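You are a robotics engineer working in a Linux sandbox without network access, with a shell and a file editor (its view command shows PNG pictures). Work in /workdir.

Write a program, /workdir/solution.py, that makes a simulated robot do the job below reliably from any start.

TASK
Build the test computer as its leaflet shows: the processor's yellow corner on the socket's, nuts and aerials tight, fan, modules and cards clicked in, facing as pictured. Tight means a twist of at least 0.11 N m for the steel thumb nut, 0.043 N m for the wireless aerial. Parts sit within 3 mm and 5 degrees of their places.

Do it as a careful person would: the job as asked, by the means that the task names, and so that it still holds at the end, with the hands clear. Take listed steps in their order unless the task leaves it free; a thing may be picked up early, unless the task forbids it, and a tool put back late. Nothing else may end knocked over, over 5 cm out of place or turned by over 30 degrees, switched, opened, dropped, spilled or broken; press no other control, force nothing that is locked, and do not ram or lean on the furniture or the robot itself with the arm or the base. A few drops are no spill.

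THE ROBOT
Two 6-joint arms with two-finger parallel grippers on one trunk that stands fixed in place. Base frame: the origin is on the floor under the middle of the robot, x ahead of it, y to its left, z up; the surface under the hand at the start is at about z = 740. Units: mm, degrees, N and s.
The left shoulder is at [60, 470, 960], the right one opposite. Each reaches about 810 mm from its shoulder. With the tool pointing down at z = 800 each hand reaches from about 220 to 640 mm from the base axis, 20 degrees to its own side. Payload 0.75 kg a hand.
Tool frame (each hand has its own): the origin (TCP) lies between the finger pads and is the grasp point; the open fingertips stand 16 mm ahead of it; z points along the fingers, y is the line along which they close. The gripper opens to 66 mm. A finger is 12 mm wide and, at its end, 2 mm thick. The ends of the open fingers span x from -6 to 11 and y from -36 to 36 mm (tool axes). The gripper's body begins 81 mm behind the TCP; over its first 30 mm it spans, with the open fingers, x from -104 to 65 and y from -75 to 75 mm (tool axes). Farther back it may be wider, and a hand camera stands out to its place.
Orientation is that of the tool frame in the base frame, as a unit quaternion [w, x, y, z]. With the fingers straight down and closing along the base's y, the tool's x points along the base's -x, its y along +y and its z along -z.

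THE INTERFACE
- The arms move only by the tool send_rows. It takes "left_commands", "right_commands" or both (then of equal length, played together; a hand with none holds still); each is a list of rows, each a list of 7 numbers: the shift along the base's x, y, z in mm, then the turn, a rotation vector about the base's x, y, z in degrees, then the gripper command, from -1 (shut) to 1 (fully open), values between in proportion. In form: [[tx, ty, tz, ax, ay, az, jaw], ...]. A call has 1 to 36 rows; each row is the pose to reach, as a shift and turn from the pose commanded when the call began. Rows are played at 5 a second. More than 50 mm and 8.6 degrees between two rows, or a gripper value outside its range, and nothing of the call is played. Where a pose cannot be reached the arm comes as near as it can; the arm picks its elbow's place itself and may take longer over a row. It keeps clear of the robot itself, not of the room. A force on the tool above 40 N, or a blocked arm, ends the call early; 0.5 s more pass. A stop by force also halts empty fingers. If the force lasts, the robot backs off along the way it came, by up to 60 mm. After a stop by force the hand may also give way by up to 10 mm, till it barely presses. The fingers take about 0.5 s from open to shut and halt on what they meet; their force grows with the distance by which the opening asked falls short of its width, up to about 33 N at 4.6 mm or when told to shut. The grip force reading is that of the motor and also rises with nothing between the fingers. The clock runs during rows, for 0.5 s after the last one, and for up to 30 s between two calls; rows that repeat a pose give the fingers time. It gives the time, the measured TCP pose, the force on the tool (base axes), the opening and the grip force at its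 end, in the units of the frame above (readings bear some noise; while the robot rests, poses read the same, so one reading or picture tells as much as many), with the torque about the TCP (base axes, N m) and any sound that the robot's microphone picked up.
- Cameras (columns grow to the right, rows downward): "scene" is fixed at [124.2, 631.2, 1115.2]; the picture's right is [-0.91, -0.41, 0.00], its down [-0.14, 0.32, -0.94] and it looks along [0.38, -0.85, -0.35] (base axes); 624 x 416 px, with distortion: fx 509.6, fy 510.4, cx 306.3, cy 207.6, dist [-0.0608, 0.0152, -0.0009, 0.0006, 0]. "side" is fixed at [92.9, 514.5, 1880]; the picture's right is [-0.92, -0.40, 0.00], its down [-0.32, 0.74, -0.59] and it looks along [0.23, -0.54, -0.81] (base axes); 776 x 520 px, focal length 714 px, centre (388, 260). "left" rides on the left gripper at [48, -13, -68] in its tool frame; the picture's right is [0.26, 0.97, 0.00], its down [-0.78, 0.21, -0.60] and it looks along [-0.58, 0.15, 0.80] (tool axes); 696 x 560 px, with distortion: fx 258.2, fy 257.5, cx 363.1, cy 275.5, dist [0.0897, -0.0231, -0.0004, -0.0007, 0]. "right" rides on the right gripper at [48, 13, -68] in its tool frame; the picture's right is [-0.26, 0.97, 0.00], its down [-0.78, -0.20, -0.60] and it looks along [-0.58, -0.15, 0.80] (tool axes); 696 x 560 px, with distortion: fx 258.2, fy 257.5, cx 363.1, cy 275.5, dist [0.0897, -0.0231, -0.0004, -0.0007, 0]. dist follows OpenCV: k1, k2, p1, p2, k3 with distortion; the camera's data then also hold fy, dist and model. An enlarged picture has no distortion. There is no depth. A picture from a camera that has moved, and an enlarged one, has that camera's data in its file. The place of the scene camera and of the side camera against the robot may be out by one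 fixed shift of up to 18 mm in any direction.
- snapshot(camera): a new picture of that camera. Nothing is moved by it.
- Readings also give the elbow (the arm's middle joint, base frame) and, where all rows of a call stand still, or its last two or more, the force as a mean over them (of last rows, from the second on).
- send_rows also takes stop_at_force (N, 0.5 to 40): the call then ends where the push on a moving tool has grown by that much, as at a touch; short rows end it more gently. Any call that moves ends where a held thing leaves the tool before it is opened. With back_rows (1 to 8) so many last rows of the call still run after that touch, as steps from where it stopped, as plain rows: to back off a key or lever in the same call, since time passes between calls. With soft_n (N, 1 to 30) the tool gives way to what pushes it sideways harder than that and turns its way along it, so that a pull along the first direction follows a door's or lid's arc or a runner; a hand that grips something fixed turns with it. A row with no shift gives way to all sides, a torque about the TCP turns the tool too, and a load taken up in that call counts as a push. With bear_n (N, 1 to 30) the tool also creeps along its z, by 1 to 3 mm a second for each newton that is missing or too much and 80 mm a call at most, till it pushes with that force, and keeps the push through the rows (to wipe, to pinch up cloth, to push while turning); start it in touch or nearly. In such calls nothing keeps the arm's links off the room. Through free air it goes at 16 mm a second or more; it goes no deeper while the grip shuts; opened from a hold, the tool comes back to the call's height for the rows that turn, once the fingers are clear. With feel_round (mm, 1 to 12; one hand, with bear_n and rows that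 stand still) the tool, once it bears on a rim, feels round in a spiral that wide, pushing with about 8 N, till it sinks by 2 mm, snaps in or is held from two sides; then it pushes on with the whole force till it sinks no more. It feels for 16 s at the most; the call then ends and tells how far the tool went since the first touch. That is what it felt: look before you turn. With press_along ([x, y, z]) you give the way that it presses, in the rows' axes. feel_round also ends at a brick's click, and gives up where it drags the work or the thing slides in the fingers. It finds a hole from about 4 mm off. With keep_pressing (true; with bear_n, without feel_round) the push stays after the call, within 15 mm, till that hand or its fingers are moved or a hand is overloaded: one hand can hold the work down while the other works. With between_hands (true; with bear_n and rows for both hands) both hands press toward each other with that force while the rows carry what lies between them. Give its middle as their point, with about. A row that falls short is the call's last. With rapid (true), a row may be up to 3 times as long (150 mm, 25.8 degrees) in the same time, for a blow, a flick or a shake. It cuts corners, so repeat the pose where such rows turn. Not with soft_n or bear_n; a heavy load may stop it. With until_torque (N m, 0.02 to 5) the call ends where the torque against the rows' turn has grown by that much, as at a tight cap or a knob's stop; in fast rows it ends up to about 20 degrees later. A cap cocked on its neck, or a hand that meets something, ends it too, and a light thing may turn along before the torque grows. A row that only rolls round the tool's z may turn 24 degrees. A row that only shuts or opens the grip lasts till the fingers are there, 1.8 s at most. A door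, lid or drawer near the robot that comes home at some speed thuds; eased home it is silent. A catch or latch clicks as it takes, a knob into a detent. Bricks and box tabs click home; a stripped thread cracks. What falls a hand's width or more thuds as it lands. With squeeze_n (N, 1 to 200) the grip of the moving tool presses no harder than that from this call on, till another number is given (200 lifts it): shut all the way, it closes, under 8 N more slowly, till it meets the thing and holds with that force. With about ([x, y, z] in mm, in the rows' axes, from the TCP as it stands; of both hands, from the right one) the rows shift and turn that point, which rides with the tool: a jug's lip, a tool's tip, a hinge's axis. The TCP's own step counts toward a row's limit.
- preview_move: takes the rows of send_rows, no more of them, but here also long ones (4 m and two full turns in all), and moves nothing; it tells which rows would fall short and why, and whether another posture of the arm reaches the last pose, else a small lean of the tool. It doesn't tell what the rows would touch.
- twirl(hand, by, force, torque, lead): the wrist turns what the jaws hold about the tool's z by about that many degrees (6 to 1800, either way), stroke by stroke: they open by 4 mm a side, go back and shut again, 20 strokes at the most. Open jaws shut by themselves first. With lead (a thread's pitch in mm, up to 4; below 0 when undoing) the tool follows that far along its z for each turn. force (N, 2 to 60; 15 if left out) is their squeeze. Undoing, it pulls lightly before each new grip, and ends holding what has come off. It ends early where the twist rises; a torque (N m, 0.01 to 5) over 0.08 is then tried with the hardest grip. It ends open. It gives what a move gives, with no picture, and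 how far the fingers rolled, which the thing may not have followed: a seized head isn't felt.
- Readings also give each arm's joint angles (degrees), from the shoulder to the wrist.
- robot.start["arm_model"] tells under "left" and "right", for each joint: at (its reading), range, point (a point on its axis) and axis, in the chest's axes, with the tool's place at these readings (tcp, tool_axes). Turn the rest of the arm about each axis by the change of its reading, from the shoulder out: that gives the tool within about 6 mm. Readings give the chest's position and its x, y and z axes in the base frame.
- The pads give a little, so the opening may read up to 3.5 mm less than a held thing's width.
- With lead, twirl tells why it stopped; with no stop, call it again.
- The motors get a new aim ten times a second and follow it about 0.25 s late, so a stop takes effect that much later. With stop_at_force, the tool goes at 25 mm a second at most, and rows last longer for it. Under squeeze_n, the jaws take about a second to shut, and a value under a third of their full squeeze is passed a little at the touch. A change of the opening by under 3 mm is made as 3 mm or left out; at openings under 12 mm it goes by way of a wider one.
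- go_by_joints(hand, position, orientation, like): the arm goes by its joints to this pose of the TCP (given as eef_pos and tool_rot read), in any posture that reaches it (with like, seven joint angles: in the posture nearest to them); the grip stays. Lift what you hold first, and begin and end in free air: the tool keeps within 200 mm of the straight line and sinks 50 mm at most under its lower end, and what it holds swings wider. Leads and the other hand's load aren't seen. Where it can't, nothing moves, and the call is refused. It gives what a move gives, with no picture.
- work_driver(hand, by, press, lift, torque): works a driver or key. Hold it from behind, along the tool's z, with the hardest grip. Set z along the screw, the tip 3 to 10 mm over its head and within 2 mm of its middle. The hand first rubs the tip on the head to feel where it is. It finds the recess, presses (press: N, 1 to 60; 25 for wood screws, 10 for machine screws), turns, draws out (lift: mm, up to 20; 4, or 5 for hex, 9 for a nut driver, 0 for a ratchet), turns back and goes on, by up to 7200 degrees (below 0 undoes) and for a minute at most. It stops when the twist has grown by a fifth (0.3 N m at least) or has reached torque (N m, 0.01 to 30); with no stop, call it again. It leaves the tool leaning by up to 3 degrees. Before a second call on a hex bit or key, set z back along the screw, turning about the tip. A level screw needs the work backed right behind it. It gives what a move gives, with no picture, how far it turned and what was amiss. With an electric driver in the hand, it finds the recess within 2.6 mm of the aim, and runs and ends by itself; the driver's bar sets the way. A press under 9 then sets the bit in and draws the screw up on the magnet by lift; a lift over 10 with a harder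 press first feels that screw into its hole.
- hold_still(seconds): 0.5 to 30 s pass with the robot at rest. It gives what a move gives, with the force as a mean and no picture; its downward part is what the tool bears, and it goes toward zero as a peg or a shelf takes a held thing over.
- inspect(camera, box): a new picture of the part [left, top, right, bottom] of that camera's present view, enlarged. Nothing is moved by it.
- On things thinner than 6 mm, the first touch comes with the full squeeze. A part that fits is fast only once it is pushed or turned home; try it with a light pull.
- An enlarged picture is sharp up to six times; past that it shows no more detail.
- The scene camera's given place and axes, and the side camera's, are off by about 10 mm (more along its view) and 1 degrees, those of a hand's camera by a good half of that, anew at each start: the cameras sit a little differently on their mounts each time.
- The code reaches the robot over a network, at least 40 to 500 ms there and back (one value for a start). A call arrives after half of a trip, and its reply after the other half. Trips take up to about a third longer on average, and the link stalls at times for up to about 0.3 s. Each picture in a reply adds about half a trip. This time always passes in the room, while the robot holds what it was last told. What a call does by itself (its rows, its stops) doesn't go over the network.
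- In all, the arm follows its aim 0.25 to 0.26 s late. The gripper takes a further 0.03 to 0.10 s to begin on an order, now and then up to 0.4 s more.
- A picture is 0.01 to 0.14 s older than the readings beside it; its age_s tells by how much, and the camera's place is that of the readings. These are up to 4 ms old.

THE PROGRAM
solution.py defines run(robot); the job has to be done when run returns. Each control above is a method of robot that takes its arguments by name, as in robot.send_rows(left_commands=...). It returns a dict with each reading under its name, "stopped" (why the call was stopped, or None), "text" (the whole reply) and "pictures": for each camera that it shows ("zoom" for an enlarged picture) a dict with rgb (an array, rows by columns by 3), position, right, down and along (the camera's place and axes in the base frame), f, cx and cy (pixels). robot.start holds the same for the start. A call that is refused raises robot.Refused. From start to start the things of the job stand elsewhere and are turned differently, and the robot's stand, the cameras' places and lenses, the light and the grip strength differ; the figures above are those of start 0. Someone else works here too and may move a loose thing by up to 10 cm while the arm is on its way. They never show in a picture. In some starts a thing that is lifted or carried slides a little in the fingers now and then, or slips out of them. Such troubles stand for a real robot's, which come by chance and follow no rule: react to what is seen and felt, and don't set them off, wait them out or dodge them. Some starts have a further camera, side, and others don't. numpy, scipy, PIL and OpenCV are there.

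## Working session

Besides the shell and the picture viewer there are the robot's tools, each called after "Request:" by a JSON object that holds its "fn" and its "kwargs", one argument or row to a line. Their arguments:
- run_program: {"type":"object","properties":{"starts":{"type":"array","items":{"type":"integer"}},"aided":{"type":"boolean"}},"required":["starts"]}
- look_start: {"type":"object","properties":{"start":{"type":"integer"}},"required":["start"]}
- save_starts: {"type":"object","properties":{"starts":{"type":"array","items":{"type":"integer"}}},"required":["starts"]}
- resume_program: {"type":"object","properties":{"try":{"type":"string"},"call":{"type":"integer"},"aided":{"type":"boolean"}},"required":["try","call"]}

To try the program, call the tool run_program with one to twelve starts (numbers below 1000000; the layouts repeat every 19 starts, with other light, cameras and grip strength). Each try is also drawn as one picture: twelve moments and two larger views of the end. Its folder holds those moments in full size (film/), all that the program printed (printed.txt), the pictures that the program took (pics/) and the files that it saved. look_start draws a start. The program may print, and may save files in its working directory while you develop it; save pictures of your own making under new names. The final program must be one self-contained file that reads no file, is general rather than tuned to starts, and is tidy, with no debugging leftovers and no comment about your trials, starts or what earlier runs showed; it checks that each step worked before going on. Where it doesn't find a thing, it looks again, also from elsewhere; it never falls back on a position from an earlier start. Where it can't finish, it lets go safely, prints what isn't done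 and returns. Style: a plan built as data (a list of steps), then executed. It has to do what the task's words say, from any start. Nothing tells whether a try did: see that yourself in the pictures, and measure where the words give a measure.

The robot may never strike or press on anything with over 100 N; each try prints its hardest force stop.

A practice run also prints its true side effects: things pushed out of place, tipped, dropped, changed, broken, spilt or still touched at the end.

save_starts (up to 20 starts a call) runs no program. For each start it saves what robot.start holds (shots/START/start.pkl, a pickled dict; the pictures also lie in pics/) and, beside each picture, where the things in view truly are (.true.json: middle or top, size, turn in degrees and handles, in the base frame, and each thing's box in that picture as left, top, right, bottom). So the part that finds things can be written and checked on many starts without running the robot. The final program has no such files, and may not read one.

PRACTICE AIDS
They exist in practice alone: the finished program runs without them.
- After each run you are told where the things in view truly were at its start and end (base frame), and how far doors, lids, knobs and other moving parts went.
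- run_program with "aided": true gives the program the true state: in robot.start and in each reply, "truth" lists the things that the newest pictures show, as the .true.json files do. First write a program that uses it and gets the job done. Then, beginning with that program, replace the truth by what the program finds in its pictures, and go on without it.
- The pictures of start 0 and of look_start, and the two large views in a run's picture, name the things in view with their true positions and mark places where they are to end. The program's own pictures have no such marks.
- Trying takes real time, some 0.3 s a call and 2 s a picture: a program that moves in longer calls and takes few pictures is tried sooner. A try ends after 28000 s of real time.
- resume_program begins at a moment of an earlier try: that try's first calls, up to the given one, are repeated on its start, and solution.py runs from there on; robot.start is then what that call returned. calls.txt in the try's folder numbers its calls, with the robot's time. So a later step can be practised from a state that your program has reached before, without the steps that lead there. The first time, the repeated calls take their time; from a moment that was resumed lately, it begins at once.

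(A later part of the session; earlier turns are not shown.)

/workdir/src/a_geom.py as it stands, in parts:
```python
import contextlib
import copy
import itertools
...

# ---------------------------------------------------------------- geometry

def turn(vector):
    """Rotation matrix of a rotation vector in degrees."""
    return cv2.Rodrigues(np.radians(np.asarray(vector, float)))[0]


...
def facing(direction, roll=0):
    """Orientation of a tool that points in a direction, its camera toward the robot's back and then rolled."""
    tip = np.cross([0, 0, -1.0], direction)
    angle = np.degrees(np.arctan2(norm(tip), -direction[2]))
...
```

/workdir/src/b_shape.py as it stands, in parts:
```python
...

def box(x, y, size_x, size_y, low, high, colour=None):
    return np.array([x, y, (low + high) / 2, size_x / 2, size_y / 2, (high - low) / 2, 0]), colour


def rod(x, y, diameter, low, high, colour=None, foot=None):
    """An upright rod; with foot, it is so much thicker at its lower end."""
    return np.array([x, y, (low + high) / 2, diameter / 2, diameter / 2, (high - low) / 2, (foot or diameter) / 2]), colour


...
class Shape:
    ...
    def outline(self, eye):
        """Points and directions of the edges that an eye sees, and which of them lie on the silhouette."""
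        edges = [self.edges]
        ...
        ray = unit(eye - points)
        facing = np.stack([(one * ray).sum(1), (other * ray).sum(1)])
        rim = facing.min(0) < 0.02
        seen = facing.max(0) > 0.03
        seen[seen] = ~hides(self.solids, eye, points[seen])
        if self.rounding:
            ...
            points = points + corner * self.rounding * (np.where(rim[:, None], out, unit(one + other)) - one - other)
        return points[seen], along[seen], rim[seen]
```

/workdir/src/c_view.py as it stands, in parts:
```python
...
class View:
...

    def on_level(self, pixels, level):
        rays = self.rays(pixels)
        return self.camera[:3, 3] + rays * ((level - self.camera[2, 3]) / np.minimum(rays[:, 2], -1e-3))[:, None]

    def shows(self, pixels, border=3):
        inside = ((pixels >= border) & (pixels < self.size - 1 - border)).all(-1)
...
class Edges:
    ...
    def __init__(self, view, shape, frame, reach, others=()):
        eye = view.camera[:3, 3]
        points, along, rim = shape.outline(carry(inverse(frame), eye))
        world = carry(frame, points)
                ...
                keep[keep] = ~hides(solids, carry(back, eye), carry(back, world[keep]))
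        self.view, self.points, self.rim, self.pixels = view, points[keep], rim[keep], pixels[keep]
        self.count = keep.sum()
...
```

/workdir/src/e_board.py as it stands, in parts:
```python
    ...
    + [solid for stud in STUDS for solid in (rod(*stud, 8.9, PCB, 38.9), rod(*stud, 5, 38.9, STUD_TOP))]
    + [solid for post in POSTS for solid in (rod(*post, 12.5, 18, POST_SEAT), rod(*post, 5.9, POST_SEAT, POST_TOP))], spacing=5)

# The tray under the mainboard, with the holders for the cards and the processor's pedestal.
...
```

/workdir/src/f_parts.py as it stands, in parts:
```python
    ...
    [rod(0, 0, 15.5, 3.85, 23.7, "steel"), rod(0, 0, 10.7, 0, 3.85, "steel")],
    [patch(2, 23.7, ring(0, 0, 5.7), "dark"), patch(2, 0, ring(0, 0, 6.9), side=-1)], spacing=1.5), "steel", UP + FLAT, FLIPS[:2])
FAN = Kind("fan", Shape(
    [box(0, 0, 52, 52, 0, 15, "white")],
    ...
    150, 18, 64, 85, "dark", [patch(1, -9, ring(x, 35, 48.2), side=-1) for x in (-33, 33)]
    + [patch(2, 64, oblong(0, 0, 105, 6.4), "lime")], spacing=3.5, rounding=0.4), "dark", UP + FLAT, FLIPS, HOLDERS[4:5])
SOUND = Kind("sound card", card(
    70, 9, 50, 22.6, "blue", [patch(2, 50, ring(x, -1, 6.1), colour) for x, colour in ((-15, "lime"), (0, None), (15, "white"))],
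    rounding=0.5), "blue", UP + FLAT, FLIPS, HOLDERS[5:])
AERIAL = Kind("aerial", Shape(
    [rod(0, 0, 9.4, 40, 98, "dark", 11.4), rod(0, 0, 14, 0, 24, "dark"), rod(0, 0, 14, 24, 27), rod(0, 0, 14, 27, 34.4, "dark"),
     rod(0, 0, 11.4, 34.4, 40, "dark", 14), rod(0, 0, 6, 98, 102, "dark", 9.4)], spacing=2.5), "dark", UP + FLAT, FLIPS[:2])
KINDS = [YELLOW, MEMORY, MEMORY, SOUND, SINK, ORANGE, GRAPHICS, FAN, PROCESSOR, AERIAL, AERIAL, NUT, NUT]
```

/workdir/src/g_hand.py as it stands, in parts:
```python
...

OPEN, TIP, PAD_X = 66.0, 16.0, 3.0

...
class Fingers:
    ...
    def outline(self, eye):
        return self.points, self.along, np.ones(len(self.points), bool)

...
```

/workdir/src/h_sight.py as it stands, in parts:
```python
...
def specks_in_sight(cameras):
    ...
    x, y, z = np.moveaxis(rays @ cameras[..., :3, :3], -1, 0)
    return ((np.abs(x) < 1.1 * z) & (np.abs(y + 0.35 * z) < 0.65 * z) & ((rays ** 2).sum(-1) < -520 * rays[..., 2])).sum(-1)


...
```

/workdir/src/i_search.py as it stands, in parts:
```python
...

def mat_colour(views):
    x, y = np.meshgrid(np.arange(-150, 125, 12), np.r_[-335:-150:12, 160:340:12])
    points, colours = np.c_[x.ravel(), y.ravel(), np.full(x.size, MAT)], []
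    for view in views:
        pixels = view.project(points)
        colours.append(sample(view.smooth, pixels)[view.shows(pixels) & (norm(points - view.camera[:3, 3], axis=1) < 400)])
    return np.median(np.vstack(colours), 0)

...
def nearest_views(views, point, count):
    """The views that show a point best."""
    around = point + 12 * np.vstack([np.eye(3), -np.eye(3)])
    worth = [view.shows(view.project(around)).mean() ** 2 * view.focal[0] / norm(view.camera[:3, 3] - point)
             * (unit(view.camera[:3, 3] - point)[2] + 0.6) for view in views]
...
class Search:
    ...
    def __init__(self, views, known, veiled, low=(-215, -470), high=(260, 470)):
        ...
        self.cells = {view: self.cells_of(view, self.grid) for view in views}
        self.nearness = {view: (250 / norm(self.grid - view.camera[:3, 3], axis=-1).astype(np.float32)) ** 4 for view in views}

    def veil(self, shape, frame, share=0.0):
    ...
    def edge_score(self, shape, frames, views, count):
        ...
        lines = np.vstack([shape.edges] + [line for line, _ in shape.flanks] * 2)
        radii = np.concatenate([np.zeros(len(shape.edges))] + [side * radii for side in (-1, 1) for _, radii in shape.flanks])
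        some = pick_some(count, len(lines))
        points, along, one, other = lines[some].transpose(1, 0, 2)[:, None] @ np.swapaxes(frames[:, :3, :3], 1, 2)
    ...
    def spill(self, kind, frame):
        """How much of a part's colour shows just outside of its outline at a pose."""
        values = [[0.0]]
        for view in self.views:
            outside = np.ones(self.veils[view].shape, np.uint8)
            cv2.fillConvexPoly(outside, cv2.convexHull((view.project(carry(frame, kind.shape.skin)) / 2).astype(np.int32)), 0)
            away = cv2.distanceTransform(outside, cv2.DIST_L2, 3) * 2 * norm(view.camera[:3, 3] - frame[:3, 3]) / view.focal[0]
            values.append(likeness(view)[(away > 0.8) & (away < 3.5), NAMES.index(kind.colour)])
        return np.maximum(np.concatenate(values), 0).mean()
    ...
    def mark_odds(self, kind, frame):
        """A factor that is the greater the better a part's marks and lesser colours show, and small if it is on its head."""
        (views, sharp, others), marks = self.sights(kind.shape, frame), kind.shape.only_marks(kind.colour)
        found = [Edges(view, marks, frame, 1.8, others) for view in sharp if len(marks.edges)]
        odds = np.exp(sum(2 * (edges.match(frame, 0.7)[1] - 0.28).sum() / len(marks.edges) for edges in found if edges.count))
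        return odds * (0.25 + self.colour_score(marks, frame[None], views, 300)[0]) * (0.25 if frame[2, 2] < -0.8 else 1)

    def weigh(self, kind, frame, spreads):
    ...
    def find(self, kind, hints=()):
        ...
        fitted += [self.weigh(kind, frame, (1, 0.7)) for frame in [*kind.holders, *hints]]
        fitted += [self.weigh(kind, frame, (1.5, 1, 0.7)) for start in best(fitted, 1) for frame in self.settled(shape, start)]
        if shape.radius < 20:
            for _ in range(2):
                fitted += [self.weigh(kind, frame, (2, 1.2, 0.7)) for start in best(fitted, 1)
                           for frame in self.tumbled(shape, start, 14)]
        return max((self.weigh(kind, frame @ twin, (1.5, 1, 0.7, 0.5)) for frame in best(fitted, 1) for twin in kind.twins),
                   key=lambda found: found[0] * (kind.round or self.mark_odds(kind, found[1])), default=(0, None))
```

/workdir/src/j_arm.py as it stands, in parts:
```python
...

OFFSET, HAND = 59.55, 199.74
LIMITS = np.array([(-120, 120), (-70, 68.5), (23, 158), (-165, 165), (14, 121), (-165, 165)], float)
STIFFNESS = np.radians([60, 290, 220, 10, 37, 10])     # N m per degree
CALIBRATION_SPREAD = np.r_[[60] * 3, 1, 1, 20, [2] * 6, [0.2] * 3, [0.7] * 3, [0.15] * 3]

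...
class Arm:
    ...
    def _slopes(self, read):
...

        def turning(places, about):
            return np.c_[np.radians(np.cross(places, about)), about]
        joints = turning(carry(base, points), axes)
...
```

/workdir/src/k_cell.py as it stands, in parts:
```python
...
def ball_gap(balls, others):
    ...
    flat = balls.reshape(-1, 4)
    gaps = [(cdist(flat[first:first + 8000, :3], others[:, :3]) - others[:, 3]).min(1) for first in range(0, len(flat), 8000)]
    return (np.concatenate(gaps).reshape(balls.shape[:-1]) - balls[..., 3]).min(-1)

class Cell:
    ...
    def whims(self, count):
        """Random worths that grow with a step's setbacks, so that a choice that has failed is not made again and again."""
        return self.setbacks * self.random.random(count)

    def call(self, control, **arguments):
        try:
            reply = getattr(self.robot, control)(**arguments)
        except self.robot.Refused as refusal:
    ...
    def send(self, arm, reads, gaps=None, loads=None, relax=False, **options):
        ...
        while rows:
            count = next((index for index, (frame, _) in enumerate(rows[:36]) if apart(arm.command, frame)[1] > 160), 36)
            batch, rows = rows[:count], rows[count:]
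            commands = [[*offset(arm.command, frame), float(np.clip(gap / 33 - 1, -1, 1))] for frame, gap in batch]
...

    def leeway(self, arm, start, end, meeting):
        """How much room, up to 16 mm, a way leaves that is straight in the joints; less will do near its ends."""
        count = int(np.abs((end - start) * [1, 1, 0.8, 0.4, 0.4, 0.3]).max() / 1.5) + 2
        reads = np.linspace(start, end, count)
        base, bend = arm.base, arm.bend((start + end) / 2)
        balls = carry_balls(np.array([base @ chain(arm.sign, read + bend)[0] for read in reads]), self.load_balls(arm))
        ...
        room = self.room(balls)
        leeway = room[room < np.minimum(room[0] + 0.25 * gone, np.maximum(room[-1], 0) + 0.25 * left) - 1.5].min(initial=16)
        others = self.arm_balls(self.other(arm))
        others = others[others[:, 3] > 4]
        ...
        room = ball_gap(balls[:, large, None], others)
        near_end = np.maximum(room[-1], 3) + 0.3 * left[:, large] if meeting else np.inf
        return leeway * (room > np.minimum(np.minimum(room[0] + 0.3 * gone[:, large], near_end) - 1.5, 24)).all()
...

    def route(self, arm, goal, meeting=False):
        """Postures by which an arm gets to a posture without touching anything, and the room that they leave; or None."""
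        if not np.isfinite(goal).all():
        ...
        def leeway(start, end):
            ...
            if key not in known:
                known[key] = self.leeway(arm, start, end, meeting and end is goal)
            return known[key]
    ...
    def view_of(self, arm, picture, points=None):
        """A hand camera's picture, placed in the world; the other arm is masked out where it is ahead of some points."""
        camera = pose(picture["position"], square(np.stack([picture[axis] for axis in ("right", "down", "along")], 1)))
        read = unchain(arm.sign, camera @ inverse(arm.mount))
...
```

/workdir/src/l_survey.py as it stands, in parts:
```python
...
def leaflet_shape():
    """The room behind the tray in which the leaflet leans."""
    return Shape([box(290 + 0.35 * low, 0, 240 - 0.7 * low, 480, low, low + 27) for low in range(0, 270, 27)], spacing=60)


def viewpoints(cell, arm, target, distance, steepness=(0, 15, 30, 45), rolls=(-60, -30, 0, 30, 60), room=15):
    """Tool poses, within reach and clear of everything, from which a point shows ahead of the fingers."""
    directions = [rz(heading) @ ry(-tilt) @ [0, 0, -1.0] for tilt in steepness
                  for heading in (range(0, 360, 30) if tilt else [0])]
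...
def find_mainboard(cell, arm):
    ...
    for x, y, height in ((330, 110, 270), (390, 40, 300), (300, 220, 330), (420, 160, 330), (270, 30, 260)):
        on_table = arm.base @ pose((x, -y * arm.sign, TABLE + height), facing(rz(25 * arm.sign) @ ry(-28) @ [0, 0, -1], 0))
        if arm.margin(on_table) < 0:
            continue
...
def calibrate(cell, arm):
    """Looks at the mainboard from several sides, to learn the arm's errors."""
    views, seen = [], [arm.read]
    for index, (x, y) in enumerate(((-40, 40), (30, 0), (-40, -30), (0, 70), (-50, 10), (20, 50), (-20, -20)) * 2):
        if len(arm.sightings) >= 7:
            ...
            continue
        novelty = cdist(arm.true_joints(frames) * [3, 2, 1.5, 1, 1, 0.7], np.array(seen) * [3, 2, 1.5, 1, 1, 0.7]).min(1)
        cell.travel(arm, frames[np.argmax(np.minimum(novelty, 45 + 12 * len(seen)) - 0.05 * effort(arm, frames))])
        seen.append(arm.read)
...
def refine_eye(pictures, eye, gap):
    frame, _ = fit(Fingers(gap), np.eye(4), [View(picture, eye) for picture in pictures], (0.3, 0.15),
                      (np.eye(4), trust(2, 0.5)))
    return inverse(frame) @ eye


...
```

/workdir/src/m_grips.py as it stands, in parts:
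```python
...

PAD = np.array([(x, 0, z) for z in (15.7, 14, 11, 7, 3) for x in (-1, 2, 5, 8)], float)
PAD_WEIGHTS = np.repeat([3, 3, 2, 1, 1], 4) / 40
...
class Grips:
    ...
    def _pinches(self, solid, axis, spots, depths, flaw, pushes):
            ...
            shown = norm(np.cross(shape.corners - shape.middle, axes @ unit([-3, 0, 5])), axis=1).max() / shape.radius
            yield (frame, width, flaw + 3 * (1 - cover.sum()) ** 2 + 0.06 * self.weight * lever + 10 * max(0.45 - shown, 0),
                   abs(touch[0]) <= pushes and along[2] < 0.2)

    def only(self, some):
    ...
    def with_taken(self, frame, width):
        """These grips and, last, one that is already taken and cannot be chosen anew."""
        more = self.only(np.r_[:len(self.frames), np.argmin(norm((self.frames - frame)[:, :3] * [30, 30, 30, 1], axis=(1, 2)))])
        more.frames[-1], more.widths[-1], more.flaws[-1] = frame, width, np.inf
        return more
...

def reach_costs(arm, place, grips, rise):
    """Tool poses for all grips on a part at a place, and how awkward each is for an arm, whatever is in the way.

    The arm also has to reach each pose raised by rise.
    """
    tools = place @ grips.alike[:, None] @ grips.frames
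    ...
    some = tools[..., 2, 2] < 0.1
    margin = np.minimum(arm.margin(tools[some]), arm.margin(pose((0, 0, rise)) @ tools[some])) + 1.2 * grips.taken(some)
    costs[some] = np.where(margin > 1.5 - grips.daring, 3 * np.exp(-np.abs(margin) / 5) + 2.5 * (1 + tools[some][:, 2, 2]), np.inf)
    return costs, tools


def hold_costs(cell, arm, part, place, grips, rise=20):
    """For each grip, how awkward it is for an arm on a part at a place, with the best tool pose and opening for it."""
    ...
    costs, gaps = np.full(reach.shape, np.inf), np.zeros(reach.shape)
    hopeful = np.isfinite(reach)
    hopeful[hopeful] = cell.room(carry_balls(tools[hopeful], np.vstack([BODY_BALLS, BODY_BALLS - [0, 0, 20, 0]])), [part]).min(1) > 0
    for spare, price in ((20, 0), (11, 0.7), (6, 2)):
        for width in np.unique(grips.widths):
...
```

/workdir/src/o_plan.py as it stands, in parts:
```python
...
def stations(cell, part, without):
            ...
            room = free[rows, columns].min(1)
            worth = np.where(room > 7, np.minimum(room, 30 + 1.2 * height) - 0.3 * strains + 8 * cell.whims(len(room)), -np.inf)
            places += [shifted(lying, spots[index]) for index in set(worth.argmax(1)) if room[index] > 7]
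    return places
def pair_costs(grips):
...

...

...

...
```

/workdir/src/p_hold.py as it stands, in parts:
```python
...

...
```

```bash
cd /workdir && awk 'length>120 {print FILENAME":"FNR": "length}' src/*.py | tr '\n' ' '; echo; ./py build.py; cat > lint.py <<'E'
import ast,sys,collections,builtins
src=open('/workdir/solution.py').read();t=ast.parse(src)
loads=collections.Counter(n.id for n in ast.walk(t) if isinstance(n,ast.Name) and isinstance(n.ctx,ast.Load))
attrs=collections.Counter(n.attr for n in ast.walk(t) if isinstance(n,ast.Attribute) and isinstance(n.ctx,ast.Load))
top=set()
for n in t.body:
    if isinstance(n,(ast.FunctionDef,ast.ClassDef)):
        if n.name in top: print('dup',n.name)
        top.add(n.name)
    elif isinstance(n,ast.Assign):
        for x in n.targets:
            for y in ast.walk(x):
                if isinstance(y,ast.Name):
                    if y.id in top: print('dup',y.id)
                    top.add(y.id)
    elif isinstance(n,(ast.Import,ast.ImportFrom)):
        for a in n.names: top.add(a.asname or a.name)
print('unused top',[k for k in top if not loads[k]])
for c in [n for n in t.body if isinstance(n,ast.ClassDef)]:
    for m in c.body:
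        if isinstance(m,ast.FunctionDef) and not m.name.startswith('__') and not attrs[m.name]: print('unused method',c.name,m.name)
st={n.attr for n in ast.walk(t) if isinstance(n,ast.Attribute) and isinstance(n.ctx,ast.Store)}
print('attrs never read',[a for a in st if not attrs[a]])
for f in [n for n in ast.walk(t) if isinstance(n,ast.FunctionDef)]:
    L={n.id for n in ast.walk(f) if isinstance(n,ast.Name) and isinstance(n.ctx,ast.Load)}
    S={n.id for n in ast.walk(f) if isinstance(n,ast.Name) and isinstance(n.ctx,ast.Store)}
    A={a.arg for g in ast.walk(f) if isinstance(g,(ast.FunctionDef,ast.Lambda)) for a in g.args.args+g.args.kwonlyargs+[x for x in (g.args.vararg,g.args.kwarg) if x]}
    F={g.name for g in ast.walk(f) if isinstance(g,ast.FunctionDef) and g is not f}
    un=[x for x in S|A if x not in L and x not in('_','self')]
    if un: print('unused in',f.name,un)
    sh=[x for x in S|A|F if x in top or hasattr(builtins,x) and x!='_']
    if sh: print('shadow in',f.name,sh)
    und=[x for x in L if x not in S|A|F|top and not hasattr(builtins,x)]
    if und and f in t.body: print('undefined in',f.name,und)
print('long',[i+1 for i,l in enumerate(src.split('\n')) if len(l)>120])
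print('no doc',[f.name for f in ast.walk(t) if isinstance(f,(ast.FunctionDef,ast.ClassDef)) and not ast.get_docstring(f) and f.end_lineno-f.lineno>6])
E
./py lint.py
```

```text
src/b_shape.py:12: 123 src/e_board.py:45: 128 src/f_parts.py:41: 130 src/f_parts.py:55: 121 src/f_parts.py:57: 129 src/f_parts.py:60: 128 src/f_parts.py:61: 124 src/h_sight.py:43: 124 src/i_search.py:28: 123 src/i_search.py:68: 127 src/i_search.py:110: 126 src/i_search.py:132: 126 src/i_search.py:133: 127 src/i_search.py:200: 125 src/i_search.py:203: 126 src/i_search.py:204: 121 src/i_search.py:244: 127 src/i_search.py:249: 124 src/k_cell.py:38: 126 src/k_cell.py:57: 123 src/k_cell.py:127: 121 src/k_cell.py:186: 124 src/k_cell.py:208: 122 src/k_cell.py:312: 121 src/l_survey.py:12: 122 src/l_survey.py:37: 123 src/l_survey.py:69: 121 src/m_grips.py:50: 124 src/m_grips.py:61: 128 src/m_grips.py:122: 131 src/m_grips.py:131: 133 src/o_plan.py:43: 128 src/o_plan.py:56: 121 src/o_plan.py:58: 121 src/o_plan.py:63: 121 src/o_plan.py:74: 121 src/o_plan.py:78: 124 src/o_plan.py:138: 128 src/o_plan.py:145: 127 src/o_plan.py:174: 128 src/p_hold.py:64: 133 src/p_hold.py:101: 123 src/p_hold.py:139: 125 src/p_hold.py:189: 126 src/p_hold.py:217: 130 src/p_hold.py:266: 127 src/p_hold.py:271: 123 src/p_hold.py:276: 134 src/r_run.py:35: 127 src/r_run.py:68: 134 src/r_run.py:69: 124 
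unused top ['run', 'PAD_X']
unused method View on_level
attrs never read ['links', 'rim']
shadow in nearest_views ['around']
shadow in meeting ['backed']
unused in check_hold ['cell']
undefined in tighten ['stop']
undefined in carry_out ['setback']
undefined in run ['setback']
unused in _add_box ['faces']
unused in _add_mark ['edges']
shadow in outline ['facing']
unused in outline ['eye']
shadow in _slopes ['about']
shadow in leeway ['meeting']
shadow in route ['meeting']
shadow in turning ['about']
long [126, 515, 564, 578, 580, 583, 584, 703, 803, 843, 885, 907, 908, 975, 978, 979, 1019, 1024, 1228, 1247, 1317, 1376, 1398, 1502, 1588, 1613, 1645, 1746, 1757, 1818, 1827, 2031, 2044, 2046, 2051, 2062, 2066, 2126, 2133, 2162, 2237, 2274, 2312, 2362, 2390, 2439, 2444, 2449, 2726, 2759, 2760]
no doc ['Step', 'put_down', 'run', '__init__', '_add_box', '_add_rod', '_add_mark', '__init__', '__init__', '__init__', '__init__', '__init__', 'call', '__init__']
```

```bash
cd /workdir && cat > e1.py <<'E'
from edit import *
sub('a_geom.py',('import contextlib\n','''"""Builds the test computer with two arms and the cameras on their hands.

The job is the list PLAN near the end. Both hands first look round: the small components on the mainboard tell where
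it lies and how the arms' readings err, and shapes fitted to the pictures tell where the parts are. For each step the
part is then looked at anew, taken by a grip that suits its place (by way of the table or the other hand if need be),
measured in the hand, set in, clicked in or turned tight, and checked. After a setback the step begins again from what
the cameras show. Units are mm, degrees, N and N m.
"""
import contextlib
'''))
sub('b_shape.py',
('''    return np.array([x, y, (low + high) / 2, diameter / 2, diameter / 2, (high - low) / 2, (foot or diameter) / 2]), colour
''','''    radius = diameter / 2
    return np.array([x, y, (low + high) / 2, radius, radius, (high - low) / 2, (foot or diameter) / 2]), colour
'''),
('''def box(x, y, size_x, size_y, low, high, colour=None):
''','''def box(x, y, size_x, size_y, low, high, colour=None):
    """A solid (its middle, half its size, and a radius that is zero for a box) with its colour."""
'''),
('''"""Points and directions of the edges that an eye sees, and which of them lie on the silhouette."""''','''"""Points and directions of the edges that an eye sees."""'''),
('''        facing = np.stack([(one * ray).sum(1), (other * ray).sum(1)])
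        rim = facing.min(0) < 0.02
        seen = facing.max(0) > 0.03
''','''        fronts = np.stack([(one * ray).sum(1), (other * ray).sum(1)])
        rim, seen = fronts.min(0) < 0.02, fronts.max(0) > 0.03
'''),
('return points[seen], along[seen], rim[seen]','return points[seen], along[seen]'))
sub('c_view.py',
('points, along, rim = shape.outline','points, along = shape.outline'),
('self.view, self.points, self.rim, self.pixels = view, points[keep], rim[keep], pixels[keep]','self.view, self.points, self.pixels = view, points[keep], pixels[keep]'),
('''    def on_level(self, pixels, level):
        rays = self.rays(pixels)
        return self.camera[:3, 3] + rays * ((level - self.camera[2, 3]) / np.minimum(rays[:, 2], -1e-3))[:, None]

''',''))
sub('e_board.py',('''rod(*post, 5.9, POST_SEAT, POST_TOP))], spacing=5)''','''rod(*post, 5.9, POST_SEAT, POST_TOP))],
    spacing=5)'''))
sub('f_parts.py',
('''side=-1)], spacing=1.5), "steel", UP + FLAT, FLIPS[:2])''','''side=-1)], spacing=1.5),
    "steel", UP + FLAT, FLIPS[:2])'''),
('''"lime")], spacing=3.5, rounding=0.4), "dark", UP''','''"lime")], spacing=3.5, rounding=0.4),
    "dark", UP'''),
('''    70, 9, 50, 22.6, "blue", [patch(2, 50, ring(x, -1, 6.1), colour) for x, colour in ((-15, "lime"), (0, None), (15, "white"))],
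    rounding=0.5), "blue"''','''    70, 9, 50, 22.6, "blue",
    [patch(2, 50, ring(x, -1, 6.1), colour) for x, colour in ((-15, "lime"), (0, None), (15, "white"))], rounding=0.5),
    "blue"'''),
(''' rod(0, 0, 14, 24, 27), rod(0, 0, 14, 27, 34.4, "dark"),
     rod(0, 0, 11.4, 34.4, 40, "dark", 14), rod(0, 0, 6, 98, 102, "dark", 9.4)], spacing=2.5), "dark"''',''' rod(0, 0, 14, 24, 27),
     rod(0, 0, 14, 27, 34.4, "dark"), rod(0, 0, 11.4, 34.4, 40, "dark", 14), rod(0, 0, 6, 98, 102, "dark", 9.4)]),
    "dark"'''))
sub('g_hand.py',('OPEN, TIP, PAD_X = 66.0, 16.0, 3.0','OPEN, TIP = 66.0, 16.0'),
('return self.points, self.along, np.ones(len(self.points), bool)','return self.points, self.along'))
sub('h_sight.py',('''    return ((np.abs(x) < 1.1 * z) & (np.abs(y + 0.35 * z) < 0.65 * z) & ((rays ** 2).sum(-1) < -520 * rays[..., 2])).sum(-1)
''','''    ahead = (np.abs(x) < 1.1 * z) & (np.abs(y + 0.35 * z) < 0.65 * z)
    return (ahead & ((rays ** 2).sum(-1) < -520 * rays[..., 2])).sum(-1)
'''))
sub('i_search.py',
('''def mat_colour(views):
''','''def mat_colour(views):
    """The colour in which a camera shows the tray's mat; all other colours are judged against it."""
'''),
('''        pixels = view.project(points)
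        colours.append(sample(view.smooth, pixels)[view.shows(pixels) & (norm(points - view.camera[:3, 3], axis=1) < 400)])
''','''        pixels, near = view.project(points), norm(points - view.camera[:3, 3], axis=1) < 400
        colours.append(sample(view.smooth, pixels)[view.shows(pixels) & near])
'''),
('''    around = point + 12 * np.vstack([np.eye(3), -np.eye(3)])
    worth = [view.shows(view.project(around))''','''    probes = point + 12 * np.vstack([np.eye(3), -np.eye(3)])
    worth = [view.shows(view.project(probes))'''),
('''.astype(np.float32)) ** 4 for view in views}''','''.astype(np.float32)) ** 4
                         for view in views}'''),
('''        radii = np.concatenate([np.zeros(len(shape.edges))] + [side * radii for''','''        radii = np.concatenate([np.zeros(len(shape.edges))]
                               + [side * radii for'''),
('''        values = [[0.0]]
        for view in self.views:
            outside = np.ones(self.veils[view].shape, np.uint8)
            cv2.fillConvexPoly(outside, cv2.convexHull((view.project(carry(frame, kind.shape.skin)) / 2).astype(np.int32)), 0)
            away = cv2.distanceTransform(outside, cv2.DIST_L2, 3) * 2 * norm(view.camera[:3, 3] - frame[:3, 3]) / view.focal[0]
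''','''        values, skin = [[0.0]], carry(frame, kind.shape.skin)
        for view in self.views:
            outside, distance = np.ones(self.veils[view].shape, np.uint8), norm(view.camera[:3, 3] - frame[:3, 3])
            cv2.fillConvexPoly(outside, cv2.convexHull((view.project(skin) / 2).astype(np.int32)), 0)
            away = cv2.distanceTransform(outside, cv2.DIST_L2, 3) * 2 * distance / view.focal[0]
'''),
('''"""A factor that is the greater the better a part's marks and lesser colours show, and small if it is on its head."""''',
 '''"""A factor that grows as a part's marks and lesser colours show, and is small if the part is on its head."""'''),
('''        odds = np.exp(sum(2 * (edges.match(frame, 0.7)[1] - 0.28).sum() / len(marks.edges) for edges in found if edges.count))
        return odds * (0.25 + self.colour_score(marks, frame[None], views, 300)[0]) * (0.25 if frame[2, 2] < -0.8 else 1)
''','''        shown = sum(2 * (edges.match(frame, 0.7)[1] - 0.28).sum() / len(marks.edges) for edges in found if edges.count)
        colours = self.colour_score(marks, frame[None], views, 300)[0]
        return np.exp(shown) * (0.25 + colours) * (0.25 if frame[2, 2] < -0.8 else 1)
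'''),
('''        fitted += [self.weigh(kind, frame, (1.5, 1, 0.7)) for start in best(fitted, 1) for frame in self.settled(shape, start)]
''','''        fitted += [self.weigh(kind, frame, (1.5, 1, 0.7)) for start in best(fitted, 1)
                   for frame in self.settled(shape, start)]
'''),
('''        return max((self.weigh(kind, frame @ twin, (1.5, 1, 0.7, 0.5)) for frame in best(fitted, 1) for twin in kind.twins),
                   key=lambda found: found[0] * (kind.round or self.mark_odds(kind, found[1])), default=(0, None))
''','''        twins = [self.weigh(kind, frame @ twin, (1.5, 1, 0.7, 0.5)) for frame in best(fitted, 1) for twin in kind.twins]
        return max(twins, key=lambda one: one[0] * (kind.round or self.mark_odds(kind, one[1])), default=(0, None))
'''))
sub('j_arm.py',('''        def turning(places, about):
            return np.c_[np.radians(np.cross(places, about)), about]''','''        def turning(places, directions):
            return np.c_[np.radians(np.cross(places, directions)), directions]'''),
('''OFFSET, HAND = 59.55, 199.74
''','''OFFSET, HAND = 59.55, 199.74        # the upper arm's crank, and the way from the wrist to the tool
'''),
('''CALIBRATION_SPREAD =''','''
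# How large an arm's errors may be: its base's pose, its joints' zeros, their give under load, and the tool's pose.
CALIBRATION_SPREAD ='''))
sub('k_cell.py',
('''    gaps = [(cdist(flat[first:first + 8000, :3], others[:, :3]) - others[:, 3]).min(1) for first in''','''    gaps = [(cdist(flat[first:first + 8000, :3], others[:, :3]) - others[:, 3]).min(1)
            for first in'''),
('''"""Random worths that grow with a step's setbacks, so that a choice that has failed is not made again and again."""''',
 '''"""Random worths that grow with a step's setbacks, so that a choice that has failed is not made for ever."""'''),
('''    def call(self, control, **arguments):
''','''    def call(self, control, **arguments):
        """Uses one of the robot's controls, and takes note of the readings and sounds in its reply."""
'''),
('''            count = next((index for index, (frame, _) in enumerate(rows[:36]) if apart(arm.command, frame)[1] > 160), 36)
''','''            too_far = (index for index, (frame, _) in enumerate(rows[:36]) if apart(arm.command, frame)[1] > 160)
            count = next(too_far, 36)
'''),
('def leeway(self, arm, start, end, meeting):','def leeway(self, arm, start, end, to_other):'),
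('''"""How much room, up to 16 mm, a way leaves that is straight in the joints; less will do near its ends."""''',
'''"""How much room, up to 16 mm, a way leaves that is straight in the joints; less will do near its ends.

        With to_other, it may end close to the other hand.
        """'''),
('''        leeway = room[room < np.minimum(room[0] + 0.25 * gone, np.maximum(room[-1], 0) + 0.25 * left) - 1.5].min(initial=16)
''','''        tight = room < np.minimum(room[0] + 0.25 * gone, np.maximum(room[-1], 0) + 0.25 * left) - 1.5
        leeway = room[tight].min(initial=16)
'''),
('left[:, large] if meeting else','left[:, large] if to_other else'),
('def route(self, arm, goal, meeting=False):','def route(self, arm, goal, to_other=False):'),
('meeting and end is goal','to_other and end is goal'),
('''"""Postures by which an arm gets to a posture without touching anything, and the room that they leave; or None."""''',
 '''"""Postures by which an arm gets to a posture without touching anything, and the room they leave; or None."""'''),
('''"""A hand camera's picture, placed in the world; the other arm is masked out where it is ahead of some points."""
        camera = pose(picture["position"], square(np.stack([picture[axis] for axis in ("right", "down", "along")], 1)))''',
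 '''"""A hand camera's picture, placed in the world; the other arm is masked where it is ahead of some points."""
        camera = pose(picture["position"], square(np.stack([picture[axis] for axis in ("right", "down", "along")], 1)))'''))
sub('l_survey.py',
('''    return Shape([box(290 + 0.35 * low, 0, 240 - 0.7 * low, 480, low, low + 27) for low in range(0, 270, 27)], spacing=60)
''','''    layers = [box(290 + 0.35 * low, 0, 240 - 0.7 * low, 480, low, low + 27) for low in range(0, 270, 27)]
    return Shape(layers, spacing=60)
'''),
('''        on_table = arm.base @ pose((x, -y * arm.sign, TABLE + height), facing(rz(25 * arm.sign) @ ry(-28) @ [0, 0, -1], 0))
''','''        on_table = arm.base @ pose((x, -y * arm.sign, TABLE + height), facing(rz(25 * arm.sign) @ ry(-28) @ DOWN))
'''),
('rz(heading) @ ry(-tilt) @ [0, 0, -1.0] for','rz(heading) @ ry(-tilt) @ DOWN for'),
('''        novelty = cdist(arm.true_joints(frames) * [3, 2, 1.5, 1, 1, 0.7], np.array(seen) * [3, 2, 1.5, 1, 1, 0.7]).min(1)
''','''        novelty = cdist(arm.true_joints(frames) * weights, np.array(seen) * weights).min(1)
'''),
('''    views, seen = [], [arm.read]
''','''    views, seen, weights = [], [arm.read], [3, 2, 1.5, 1, 1, 0.7]
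'''),
('''    frame, _ = fit(Fingers(gap), np.eye(4), [View(picture, eye) for picture in pictures], (0.3, 0.15),
                      (np.eye(4), trust(2, 0.5)))
    return inverse(frame) @ eye
''','''    """The pose of a hand's camera in its tool frame, fitted to the fingers in some more pictures."""
    views = [View(picture, eye) for picture in pictures]
    return inverse(fit(Fingers(gap), np.eye(4), views, (0.3, 0.15), (np.eye(4), trust(2, 0.5)))[0]) @ eye
'''))
sub('a_geom.py',('''# ---------------------------------------------------------------- geometry

def turn''','''# ---------------------------------------------------------------- geometry

DOWN = np.array([0, 0, -1.0])


def turn'''),('tip = np.cross([0, 0, -1.0], direction)','tip = np.cross(DOWN, direction)'))
sub('m_grips.py',
('''            yield (frame, width, flaw + 3 * (1 - cover.sum()) ** 2 + 0.06 * self.weight * lever + 10 * max(0.45 - shown, 0),
                   abs(touch[0]) <= pushes and along[2] < 0.2)
''','''            poor = flaw + 3 * (1 - cover.sum()) ** 2 + 0.06 * self.weight * lever + 10 * max(0.45 - shown, 0)
            yield frame, width, poor, abs(touch[0]) <= pushes and along[2] < 0.2
'''),
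('''        more = self.only(np.r_[:len(self.frames), np.argmin(norm((self.frames - frame)[:, :3] * [30, 30, 30, 1], axis=(1, 2)))])
''','''        nearest = np.argmin(norm((self.frames - frame)[:, :3] * [30, 30, 30, 1], axis=(1, 2)))
        more = self.only(np.r_[:len(self.frames), nearest])
'''),
('''def reach_costs(arm, place, grips, rise):
    """Tool poses for all grips on a part at a place, and how awkward each is for an arm, whatever is in the way.

    The arm also has to reach each pose raised by rise.
    """''','''def reach_costs(arm, place, grips):
    """How awkward each grip on a part at a place is for an arm to reach and lift, and its tool poses."""'''),
('''    margin = np.minimum(arm.margin(tools[some]), arm.margin(pose((0, 0, rise)) @ tools[some])) + 1.2 * grips.taken(some)
    costs[some] = np.where(margin > 1.5 - grips.daring, 3 * np.exp(-np.abs(margin) / 5) + 2.5 * (1 + tools[some][:, 2, 2]), np.inf)
''','''    margin = np.minimum(arm.margin(tools[some]), arm.margin(pose((0, 0, LIFT)) @ tools[some])) + 1.2 * grips.taken(some)
    cost = 3 * np.exp(-np.abs(margin) / 5) + 2.5 * (1 + tools[some][:, 2, 2])
    costs[some] = np.where(margin > 1.5 - grips.daring, cost, np.inf)
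'''),
('def hold_costs(cell, arm, part, place, grips, rise=20):','def hold_costs(cell, arm, part, place, grips):'),
('reach_costs(arm, place, grips, rise)\n    costs, gaps','reach_costs(arm, place, grips)\n    costs, gaps'),
('''    hopeful = np.isfinite(reach)
    hopeful[hopeful] = cell.room(carry_balls(tools[hopeful], np.vstack([BODY_BALLS, BODY_BALLS - [0, 0, 20, 0]])), [part]).min(1) > 0
''','''    hopeful, body = np.isfinite(reach), np.vstack([BODY_BALLS, BODY_BALLS - [0, 0, 20, 0]])
    hopeful[hopeful] = cell.room(carry_balls(tools[hopeful], body), [part]).min(1) > 0
'''),
('''PAD = np.array''','''LIFT = 20       # how far a part is first lifted

# Points of a finger's pad, and how much each counts for a grip.
PAD = np.array'''))
sub('o_plan.py',
('reach_costs(arm, place, grips, 20)','reach_costs(arm, place, grips)'),
('''            worth = np.where(room > 7, np.minimum(room, 30 + 1.2 * height) - 0.3 * strains + 8 * cell.whims(len(room)), -np.inf)
''','''            worth = np.minimum(room, 30 + 1.2 * height) - 0.3 * strains + 8 * cell.whims(len(room))
            worth = np.where(room > 7, worth, -np.inf)
'''),
('''            room = (cdist(hand[:, :3], others[:, :3]) - hand[:, 3:] - others[:, 3]).min(0).reshape(len(hands), -1).min(1)
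            alike = (turning @ grips.frames)[:, :3, 2] @ frame[:3, 2]
            row[:] = np.where((room > 3) & (alike < 0.6), HAND_OVER + 8 * np.exp(-np.abs(room) / 6) + alike ** 2, np.inf)
''','''            gaps = cdist(hand[:, :3], others[:, :3]) - hand[:, 3:] - others[:, 3]
            room, alike = gaps.min(0).reshape(len(hands), -1).min(1), (turning @ grips.frames)[:, :3, 2] @ frame[:3, 2]
            fits = (room > 3) & (alike < 0.6)
            row[fits] = (HAND_OVER + 8 * np.exp(-np.abs(room) / 6) + alike ** 2)[fits]
'''),
('''"""A pose of a part, low over the table, at which the left and the right hand can hold it by a grip each, or None."""
    backed = [frame''','''"""A pose of a part, low over the table, at which the left and the right hand can hold it by two grips; or None."""
    ways = [frame'''),
('carry_balls(backed[one], hands[one])','carry_balls(ways[one], hands[one])'),
('zip(cell.arms, backed)','zip(cell.arms, ways)'),
('''    options = grid((-180, -120, -60), (-60, 0, 60), range(90, 260, 30), (-25, 0, 25), (-25, 0, 25), (-30, 0, 30, 60, 90))
''','''    options = grid((-180, -120, -60), (-60, 0, 60), range(90, 260, 30), (-25, 0, 25), (-25, 0, 25), range(-30, 91, 30))
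'''),
('''    worth = np.minimum(margin, 20) - 0.15 * options[:, 2] - 20 * (options[:, 0] < FRONT + 50) + 5 * cell.whims(len(options))
''','''    worth = np.minimum(margin, 20) - 0.15 * options[:, 2] - 20 * (options[:, 0] < FRONT + 50)
    worth += 5 * cell.whims(len(options))
'''),
('''        last = ("set in", None) if self.goal is not None else ("put down", tables[:, side, grip].argmin() if len(tables) else 0)
        return cost, links + [(side, grip, *last)]
''','''        if self.goal is not None:
            return cost, links + [(side, grip, "set in", None)]
        return cost, links + [(side, grip, "put down", tables[:, side, grip].argmin() if len(tables) else 0)]
'''),
('''        direct = self.start + self.end
        if direct.min() < min(self.start.min() + (self.end + self.grips.flaws).min() + HAND_OVER, 1e9) + 3 * bool(part.holder):
''','''        direct, indirect = self.start + self.end, self.start.min() + (self.end + self.grips.flaws).min() + HAND_OVER
        if direct.min() < min(indirect, 1e9) + 3 * bool(part.holder):
'''),
('''                self.links = cost, links
                target = self.goal if action == "set in" else places[detail] if action == "put down" else meetings[grip, detail]
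                return cell.arms[side], self.grips.only([grip]), action, target
''','''                target = places[detail] if action == "put down" else meetings.get((grip, detail), self.goal)
                return cell.arms[side], self.grips.only([grip]), action, target
'''))
sub('p_hold.py',
('''DOWN = np.array([0, 0, -1.0])
PINCH = pose((3.5, 0, 12))
''','''PINCH = pose((3.5, 0, 12))              # where the pads hold a part, in the tool's frame
'''),
('''        return max((fit(shape, start, sharp, (1.2, 0.8, 0.5, 0.3, 0.25), (expected, belief), others) for start in starts), key=worth)
''','''        return max((fit(shape, start, sharp, (1.2, 0.8, 0.5, 0.3, 0.25), (expected, belief), others)
                    for start in starts), key=worth)
'''),
('''def check_hold(cell, arm):
    """Makes sure that a part is still between the fingers as it was taken; one that is gone is taken to lie below them."""''',
'''def check_hold(arm):
    """Makes sure that a part is still between the fingers as it was; one that is gone is looked for below them."""'''),
('''    place, support = fit(part.shape, part.frame, [view], (2, 1.2, 0.7, 0.4), (part.frame, trust(1.2, 2)), hiders(cell, part))
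''','''    prior = part.frame, trust(1.2, 2)
    place, support = fit(part.shape, part.frame, [view], (2, 1.2, 0.7, 0.4), prior, hiders(cell, part))
'''),
('''"""The one of a place's like poses that is nearest to a held part's, or suits its hand, and the opening to let go with."""''',
 '''"""Of a place's like poses, the one nearest to a held part or best for its hand; and the opening to let go with."""'''),
('''            stirs = np.c_[np.cos(angles), np.sin(angles), np.zeros((16, 3)), np.sin(1.5 * angles) * 40 / (30 + part.shape.radius)]
''','''            twists = np.sin(1.5 * angles) * 40 / (30 + part.shape.radius)
            stirs = np.c_[np.cos(angles), np.sin(angles), np.zeros((16, 3)), twists]
'''),
('''    steps = [pose(-8 * way - rise * DOWN) for rise in (30, 10)] + [pose(gone * way) for gone in np.linspace(-8, length - 3, 8)]
''','''    steps = [pose(-8 * way - rise * DOWN) for rise in (30, 10)]
    steps += [pose(gone * way) for gone in np.linspace(-8, length - 3, 8)]
'''),
('''    costs = 3 * np.exp(-margin / 2) + 2 * np.abs(tools[:, :3, 0] @ way) + 6 * tools[:, 2, 2] + 0.3 * (tools[:, 2, 3] - low)
''','''    costs = 3 * np.exp(-margin / 2) + 2 * np.abs(tools[:, :3, 0] @ way) + 6 * tools[:, 2, 2]
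    costs += 0.3 * (tools[:, 2, 3] - low)
'''),
('''        slack[some] = np.minimum(slack[some], (cell.room(carry_balls(step @ tools[some], balls), [part]) - needed_room(balls)).min(1))
''','''        room = cell.room(carry_balls(step @ tools[some], balls), [part])
        slack[some] = np.minimum(slack[some], (room - needed_room(balls)).min(1))
'''),
('above(arm.tool_at(arm.aim), 20), 5, relax=True)','above(arm.tool_at(arm.aim), LIFT), 5, relax=True)'),
('''def pick_up(cell, arm, part, grips):
''','''def pick_up(cell, arm, part, grips):
    """Takes a lying part by a grip, lifts it, and sees how it lies in the hand."""
'''),
('''def hiders(cell, part):
''','''def hiders(cell, part):
    """The solids near a part that may hide it, with their poses."""
'''))
sub('q_build.py',
('''def put_down(cell, part, place):
''','''def put_down(cell, part, place):
    """Lays a held part on a free spot."""
'''),
('''def hand_over(cell, part, grip, width, place):
''','''def hand_over(cell, part, grip, width, place):
    """Holds a part out at a place, where the other hand takes it by a grip."""
'''))
sub('r_run.py',
('''    return [thing for thing in cell.things if thing.kind and not thing.fitted and thing.frame is not None and thing is not but]
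''','''    return [thing for thing in cell.things
            if thing.kind and not thing.fitted and thing.frame is not None and thing is not but]
'''),
('''    loose = sorted(loose_things(cell, part), key=lambda other: min(
        ball_gap(carry_balls(frame, part.shape.balls), carry_balls(other.frame, other.shape.balls)) for frame in (part.frame, place)))
    gone = [other for other in loose if covers(other, part, place) or (not part.holder and covers(other, part, part.frame))]
''','''    balls = np.vstack([carry_balls(frame, part.shape.balls) for frame in (part.frame, place)])
    loose = loose_things(cell, part)
    loose.sort(key=lambda other: ball_gap(balls, carry_balls(other.frame, other.shape.balls)))
    gone = [other for other in loose
            if covers(other, part, place) or (not part.holder and covers(other, part, part.frame))]
'''))
import glob
for f in glob.glob('/workdir/src/*.py'):
    s=open(f).read();t=s.replace('check_hold(cell, ','check_hold(')
    if t!=s: open(f,'w').write(t)
E
./py e1.py && ./py build.py && ./py lint.py; grep -n "did not get hold" runs/04[67]*/log.txt | head -20
```

```text
unused top ['run']
attrs never read []
undefined in tighten ['stop']
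undefined in carry_out ['setback']
undefined in run ['setback']
unused in _add_box ['faces']
unused in _add_mark ['edges']
unused in outline ['eye']
long []
no doc ['Step', 'run', '__init__', '_add_box', '_add_rod', '_add_mark', '__init__', '__init__', '__init__', '__init__', '__init__', '__init__']
runs/046_start26/log.txt:93:!! far thumb nut tight: the left hand did not get hold of the thumb nut
runs/047_start32/log.txt:136:!! far thumb nut tight: the left hand did not get hold of the thumb nut
runs/047_start36/log.txt:40:!! near thumb nut tight: the left hand did not get hold of the thumb nut
```

```bash
cd /workdir && sed -n 84,100p runs/046_start26/log.txt | cut -c1-220; echo; sed -n 128,142p runs/047_start32/log.txt | cut -c1-220; echo; sed -n 32,46p runs/047_start36/log.txt | cut -c1-220
```

```text
!! far thumb nut tight: there is no room to hold the thumb nut
[366]   find thumb nut 0.41 [152.17 129.08   7.82] tilt 92.6 moved 5.1 169 twins [0.41 0.25]
[369]   shut left gap 0.0 force 26.2
[383]   land 12 calls [-0.96  0.49 -1.35  0.16  0.02  0.03]
[386]   shoved thumb nut [-0.43 40.    0.  ]
[395]   find thumb nut 0.48 [152.13 162.3    8.01] tilt 92.5 moved 6.8 58 twins [0.48 0.23]
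[395]   plan thumb nut left put down 2.0s 36.2 L:put down R:set in
[411]   land 12 calls [ 1.41 -0.8   4.24 -0.13 -0.29 -0.16]
[413]   take thumb nut left tilt 34 open 22 sup 0.68 refit [-0.69  0.03 -0.47  0.02  0.01 -0.55] gap 21.7/15.5 miss [-13.08  17.8   34.4    0.1   -0.31   0.2 ]
!! far thumb nut tight: the left hand did not get hold of the thumb nut
[422]   find thumb nut 0.41 [153.33 162.13   8.72] tilt 92.7 moved 1.4 31 twins [0.41 0.27]
[422]   plan thumb nut left put down 2.3s 34.8 L:put down R:set in
[434]   land 8 calls [ 0.69 -0.13  1.86  0.39  0.22 -0.08]
[435]   shut left gap 14.4 force 33.0
[435]   take thumb nut left tilt 36 open 22 sup 0.66 refit [-0.39 -0.42 -1.39  0.07 -0.35 -0.32] gap 14.4/15.5 miss [0.88 0.25 2.03 0.47 0.24 0.05]
[438]   measure thumb nut sup 0.66 gap 14.4 change [-0.41  0.28  2.01  0.24  2.36  0.64] doubt [0.7]
[438]   plan thumb nut left put down 1.7s 10.7 L:put down R:set in

[576]     press 3 0N [-1.1 -1.1  1.8]
[577]     press 3 0N [-1.6 -0.9 -1.2]
[578]     press 3 0N [-0.4 -1.6 -1.3]
[579]     press 3 2N [ 0.1 -1.7 -1.4]
[590]   find thumb nut 0.45 [ 83.6  239.8   20.03] tilt 91.0 moved 1.0 0 twins [0.45 0.31]
[590]   plan thumb nut left put down 3.1s 37.0 L:put down R:set in
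[614]   land 20 calls [ 0.72 -1.11  3.77 -0.06 -0.08  0.18]
[616]   take thumb nut left tilt 32 open 22 sup 0.68 refit [-0.53 -0.39 -0.3  -0.17 -0.02  0.3 ] gap 21.6/15.5 miss [-18.77  -9.22  35.32  -0.04  -0.25   0.  ]
!! far thumb nut tight: the left hand did not get hold of the thumb nut
[619]   board slid [-2.35 -0.98 -0.59  0.09  0.09  0.34]
[625]   find thumb nut 0.46 [ 88.1  240.03  19.15] tilt 91.3 moved 1.2 137 twins [0.46 0.31]
[631]   find aerial 0.52 [109.45 320.01  63.02] tilt 0.1 moved 0.8 1 twins [0.52 0.13]
[631]   plan aerial left put down 1.1s 0.9 L:put down
[639]   land 4 calls [ 0.48  0.08  1.05 -0.09 -0.24 -0.07]
[641]   shut left gap 12.5 force 32.7

[153]     press 3 0N [-0.5 -0.9 -0.1]
[156]   measure heat sink sup 0.54 gap 53.6 change [ 0.07 -0.15  0.29 -0.02  0.19 -0.05] doubt [0.11 0.13]
[161]   seat heat sink 0.57 [-0.58 -1.02 -0.7  -2.34 -0.05 -0.05]
[161] STEP 2 near thumb nut tight sim 345s
[170]   find thumb nut 0.51 [128.87 266.26  19.16] tilt 91.8 moved 3.1 4 twins [0.51 0.28]
[170]   plan thumb nut left set in 0.0s 6.0
[191]   land 16 calls [ 0.98 -2.4   2.57 -0.19 -0.29 -0.14]
[193]   take thumb nut left tilt 25 open 36 sup 0.67 refit [ 0.16 -0.45 -0.78  0.47 -0.36 -0.75] gap 35.5/15.5 miss [ -3.53 -15.37  36.76  -0.06  -0.09   0.11]
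!! near thumb nut tight: the left hand did not get hold of the thumb nut
[203]   find thumb nut 0.50 [129.12 265.92  19.19] tilt 91.6 moved 0.4 84 twins [0.5  0.33]
[203]   plan thumb nut left put down 3.8s 12.1 L:put down L:set in
[212]   land 4 calls [ 0.42  0.79 -0.51  0.27 -0.05  0.14]
[214]   shut left gap 14.1 force 26.4
[214]   take thumb nut left tilt 14 open 36 sup 0.64 refit [-0.59  0.06  0.37  0.57 -0.42 -1.33] gap 14.1/15.5 miss [ 0.42  0.79 -0.31  0.27 -0.05  0.14]
[217]   measure thumb nut sup 0.56 gap 14.1 change [-0.03  0.78 -1.19  0.03  0.08  0.41] doubt [0.7]
```

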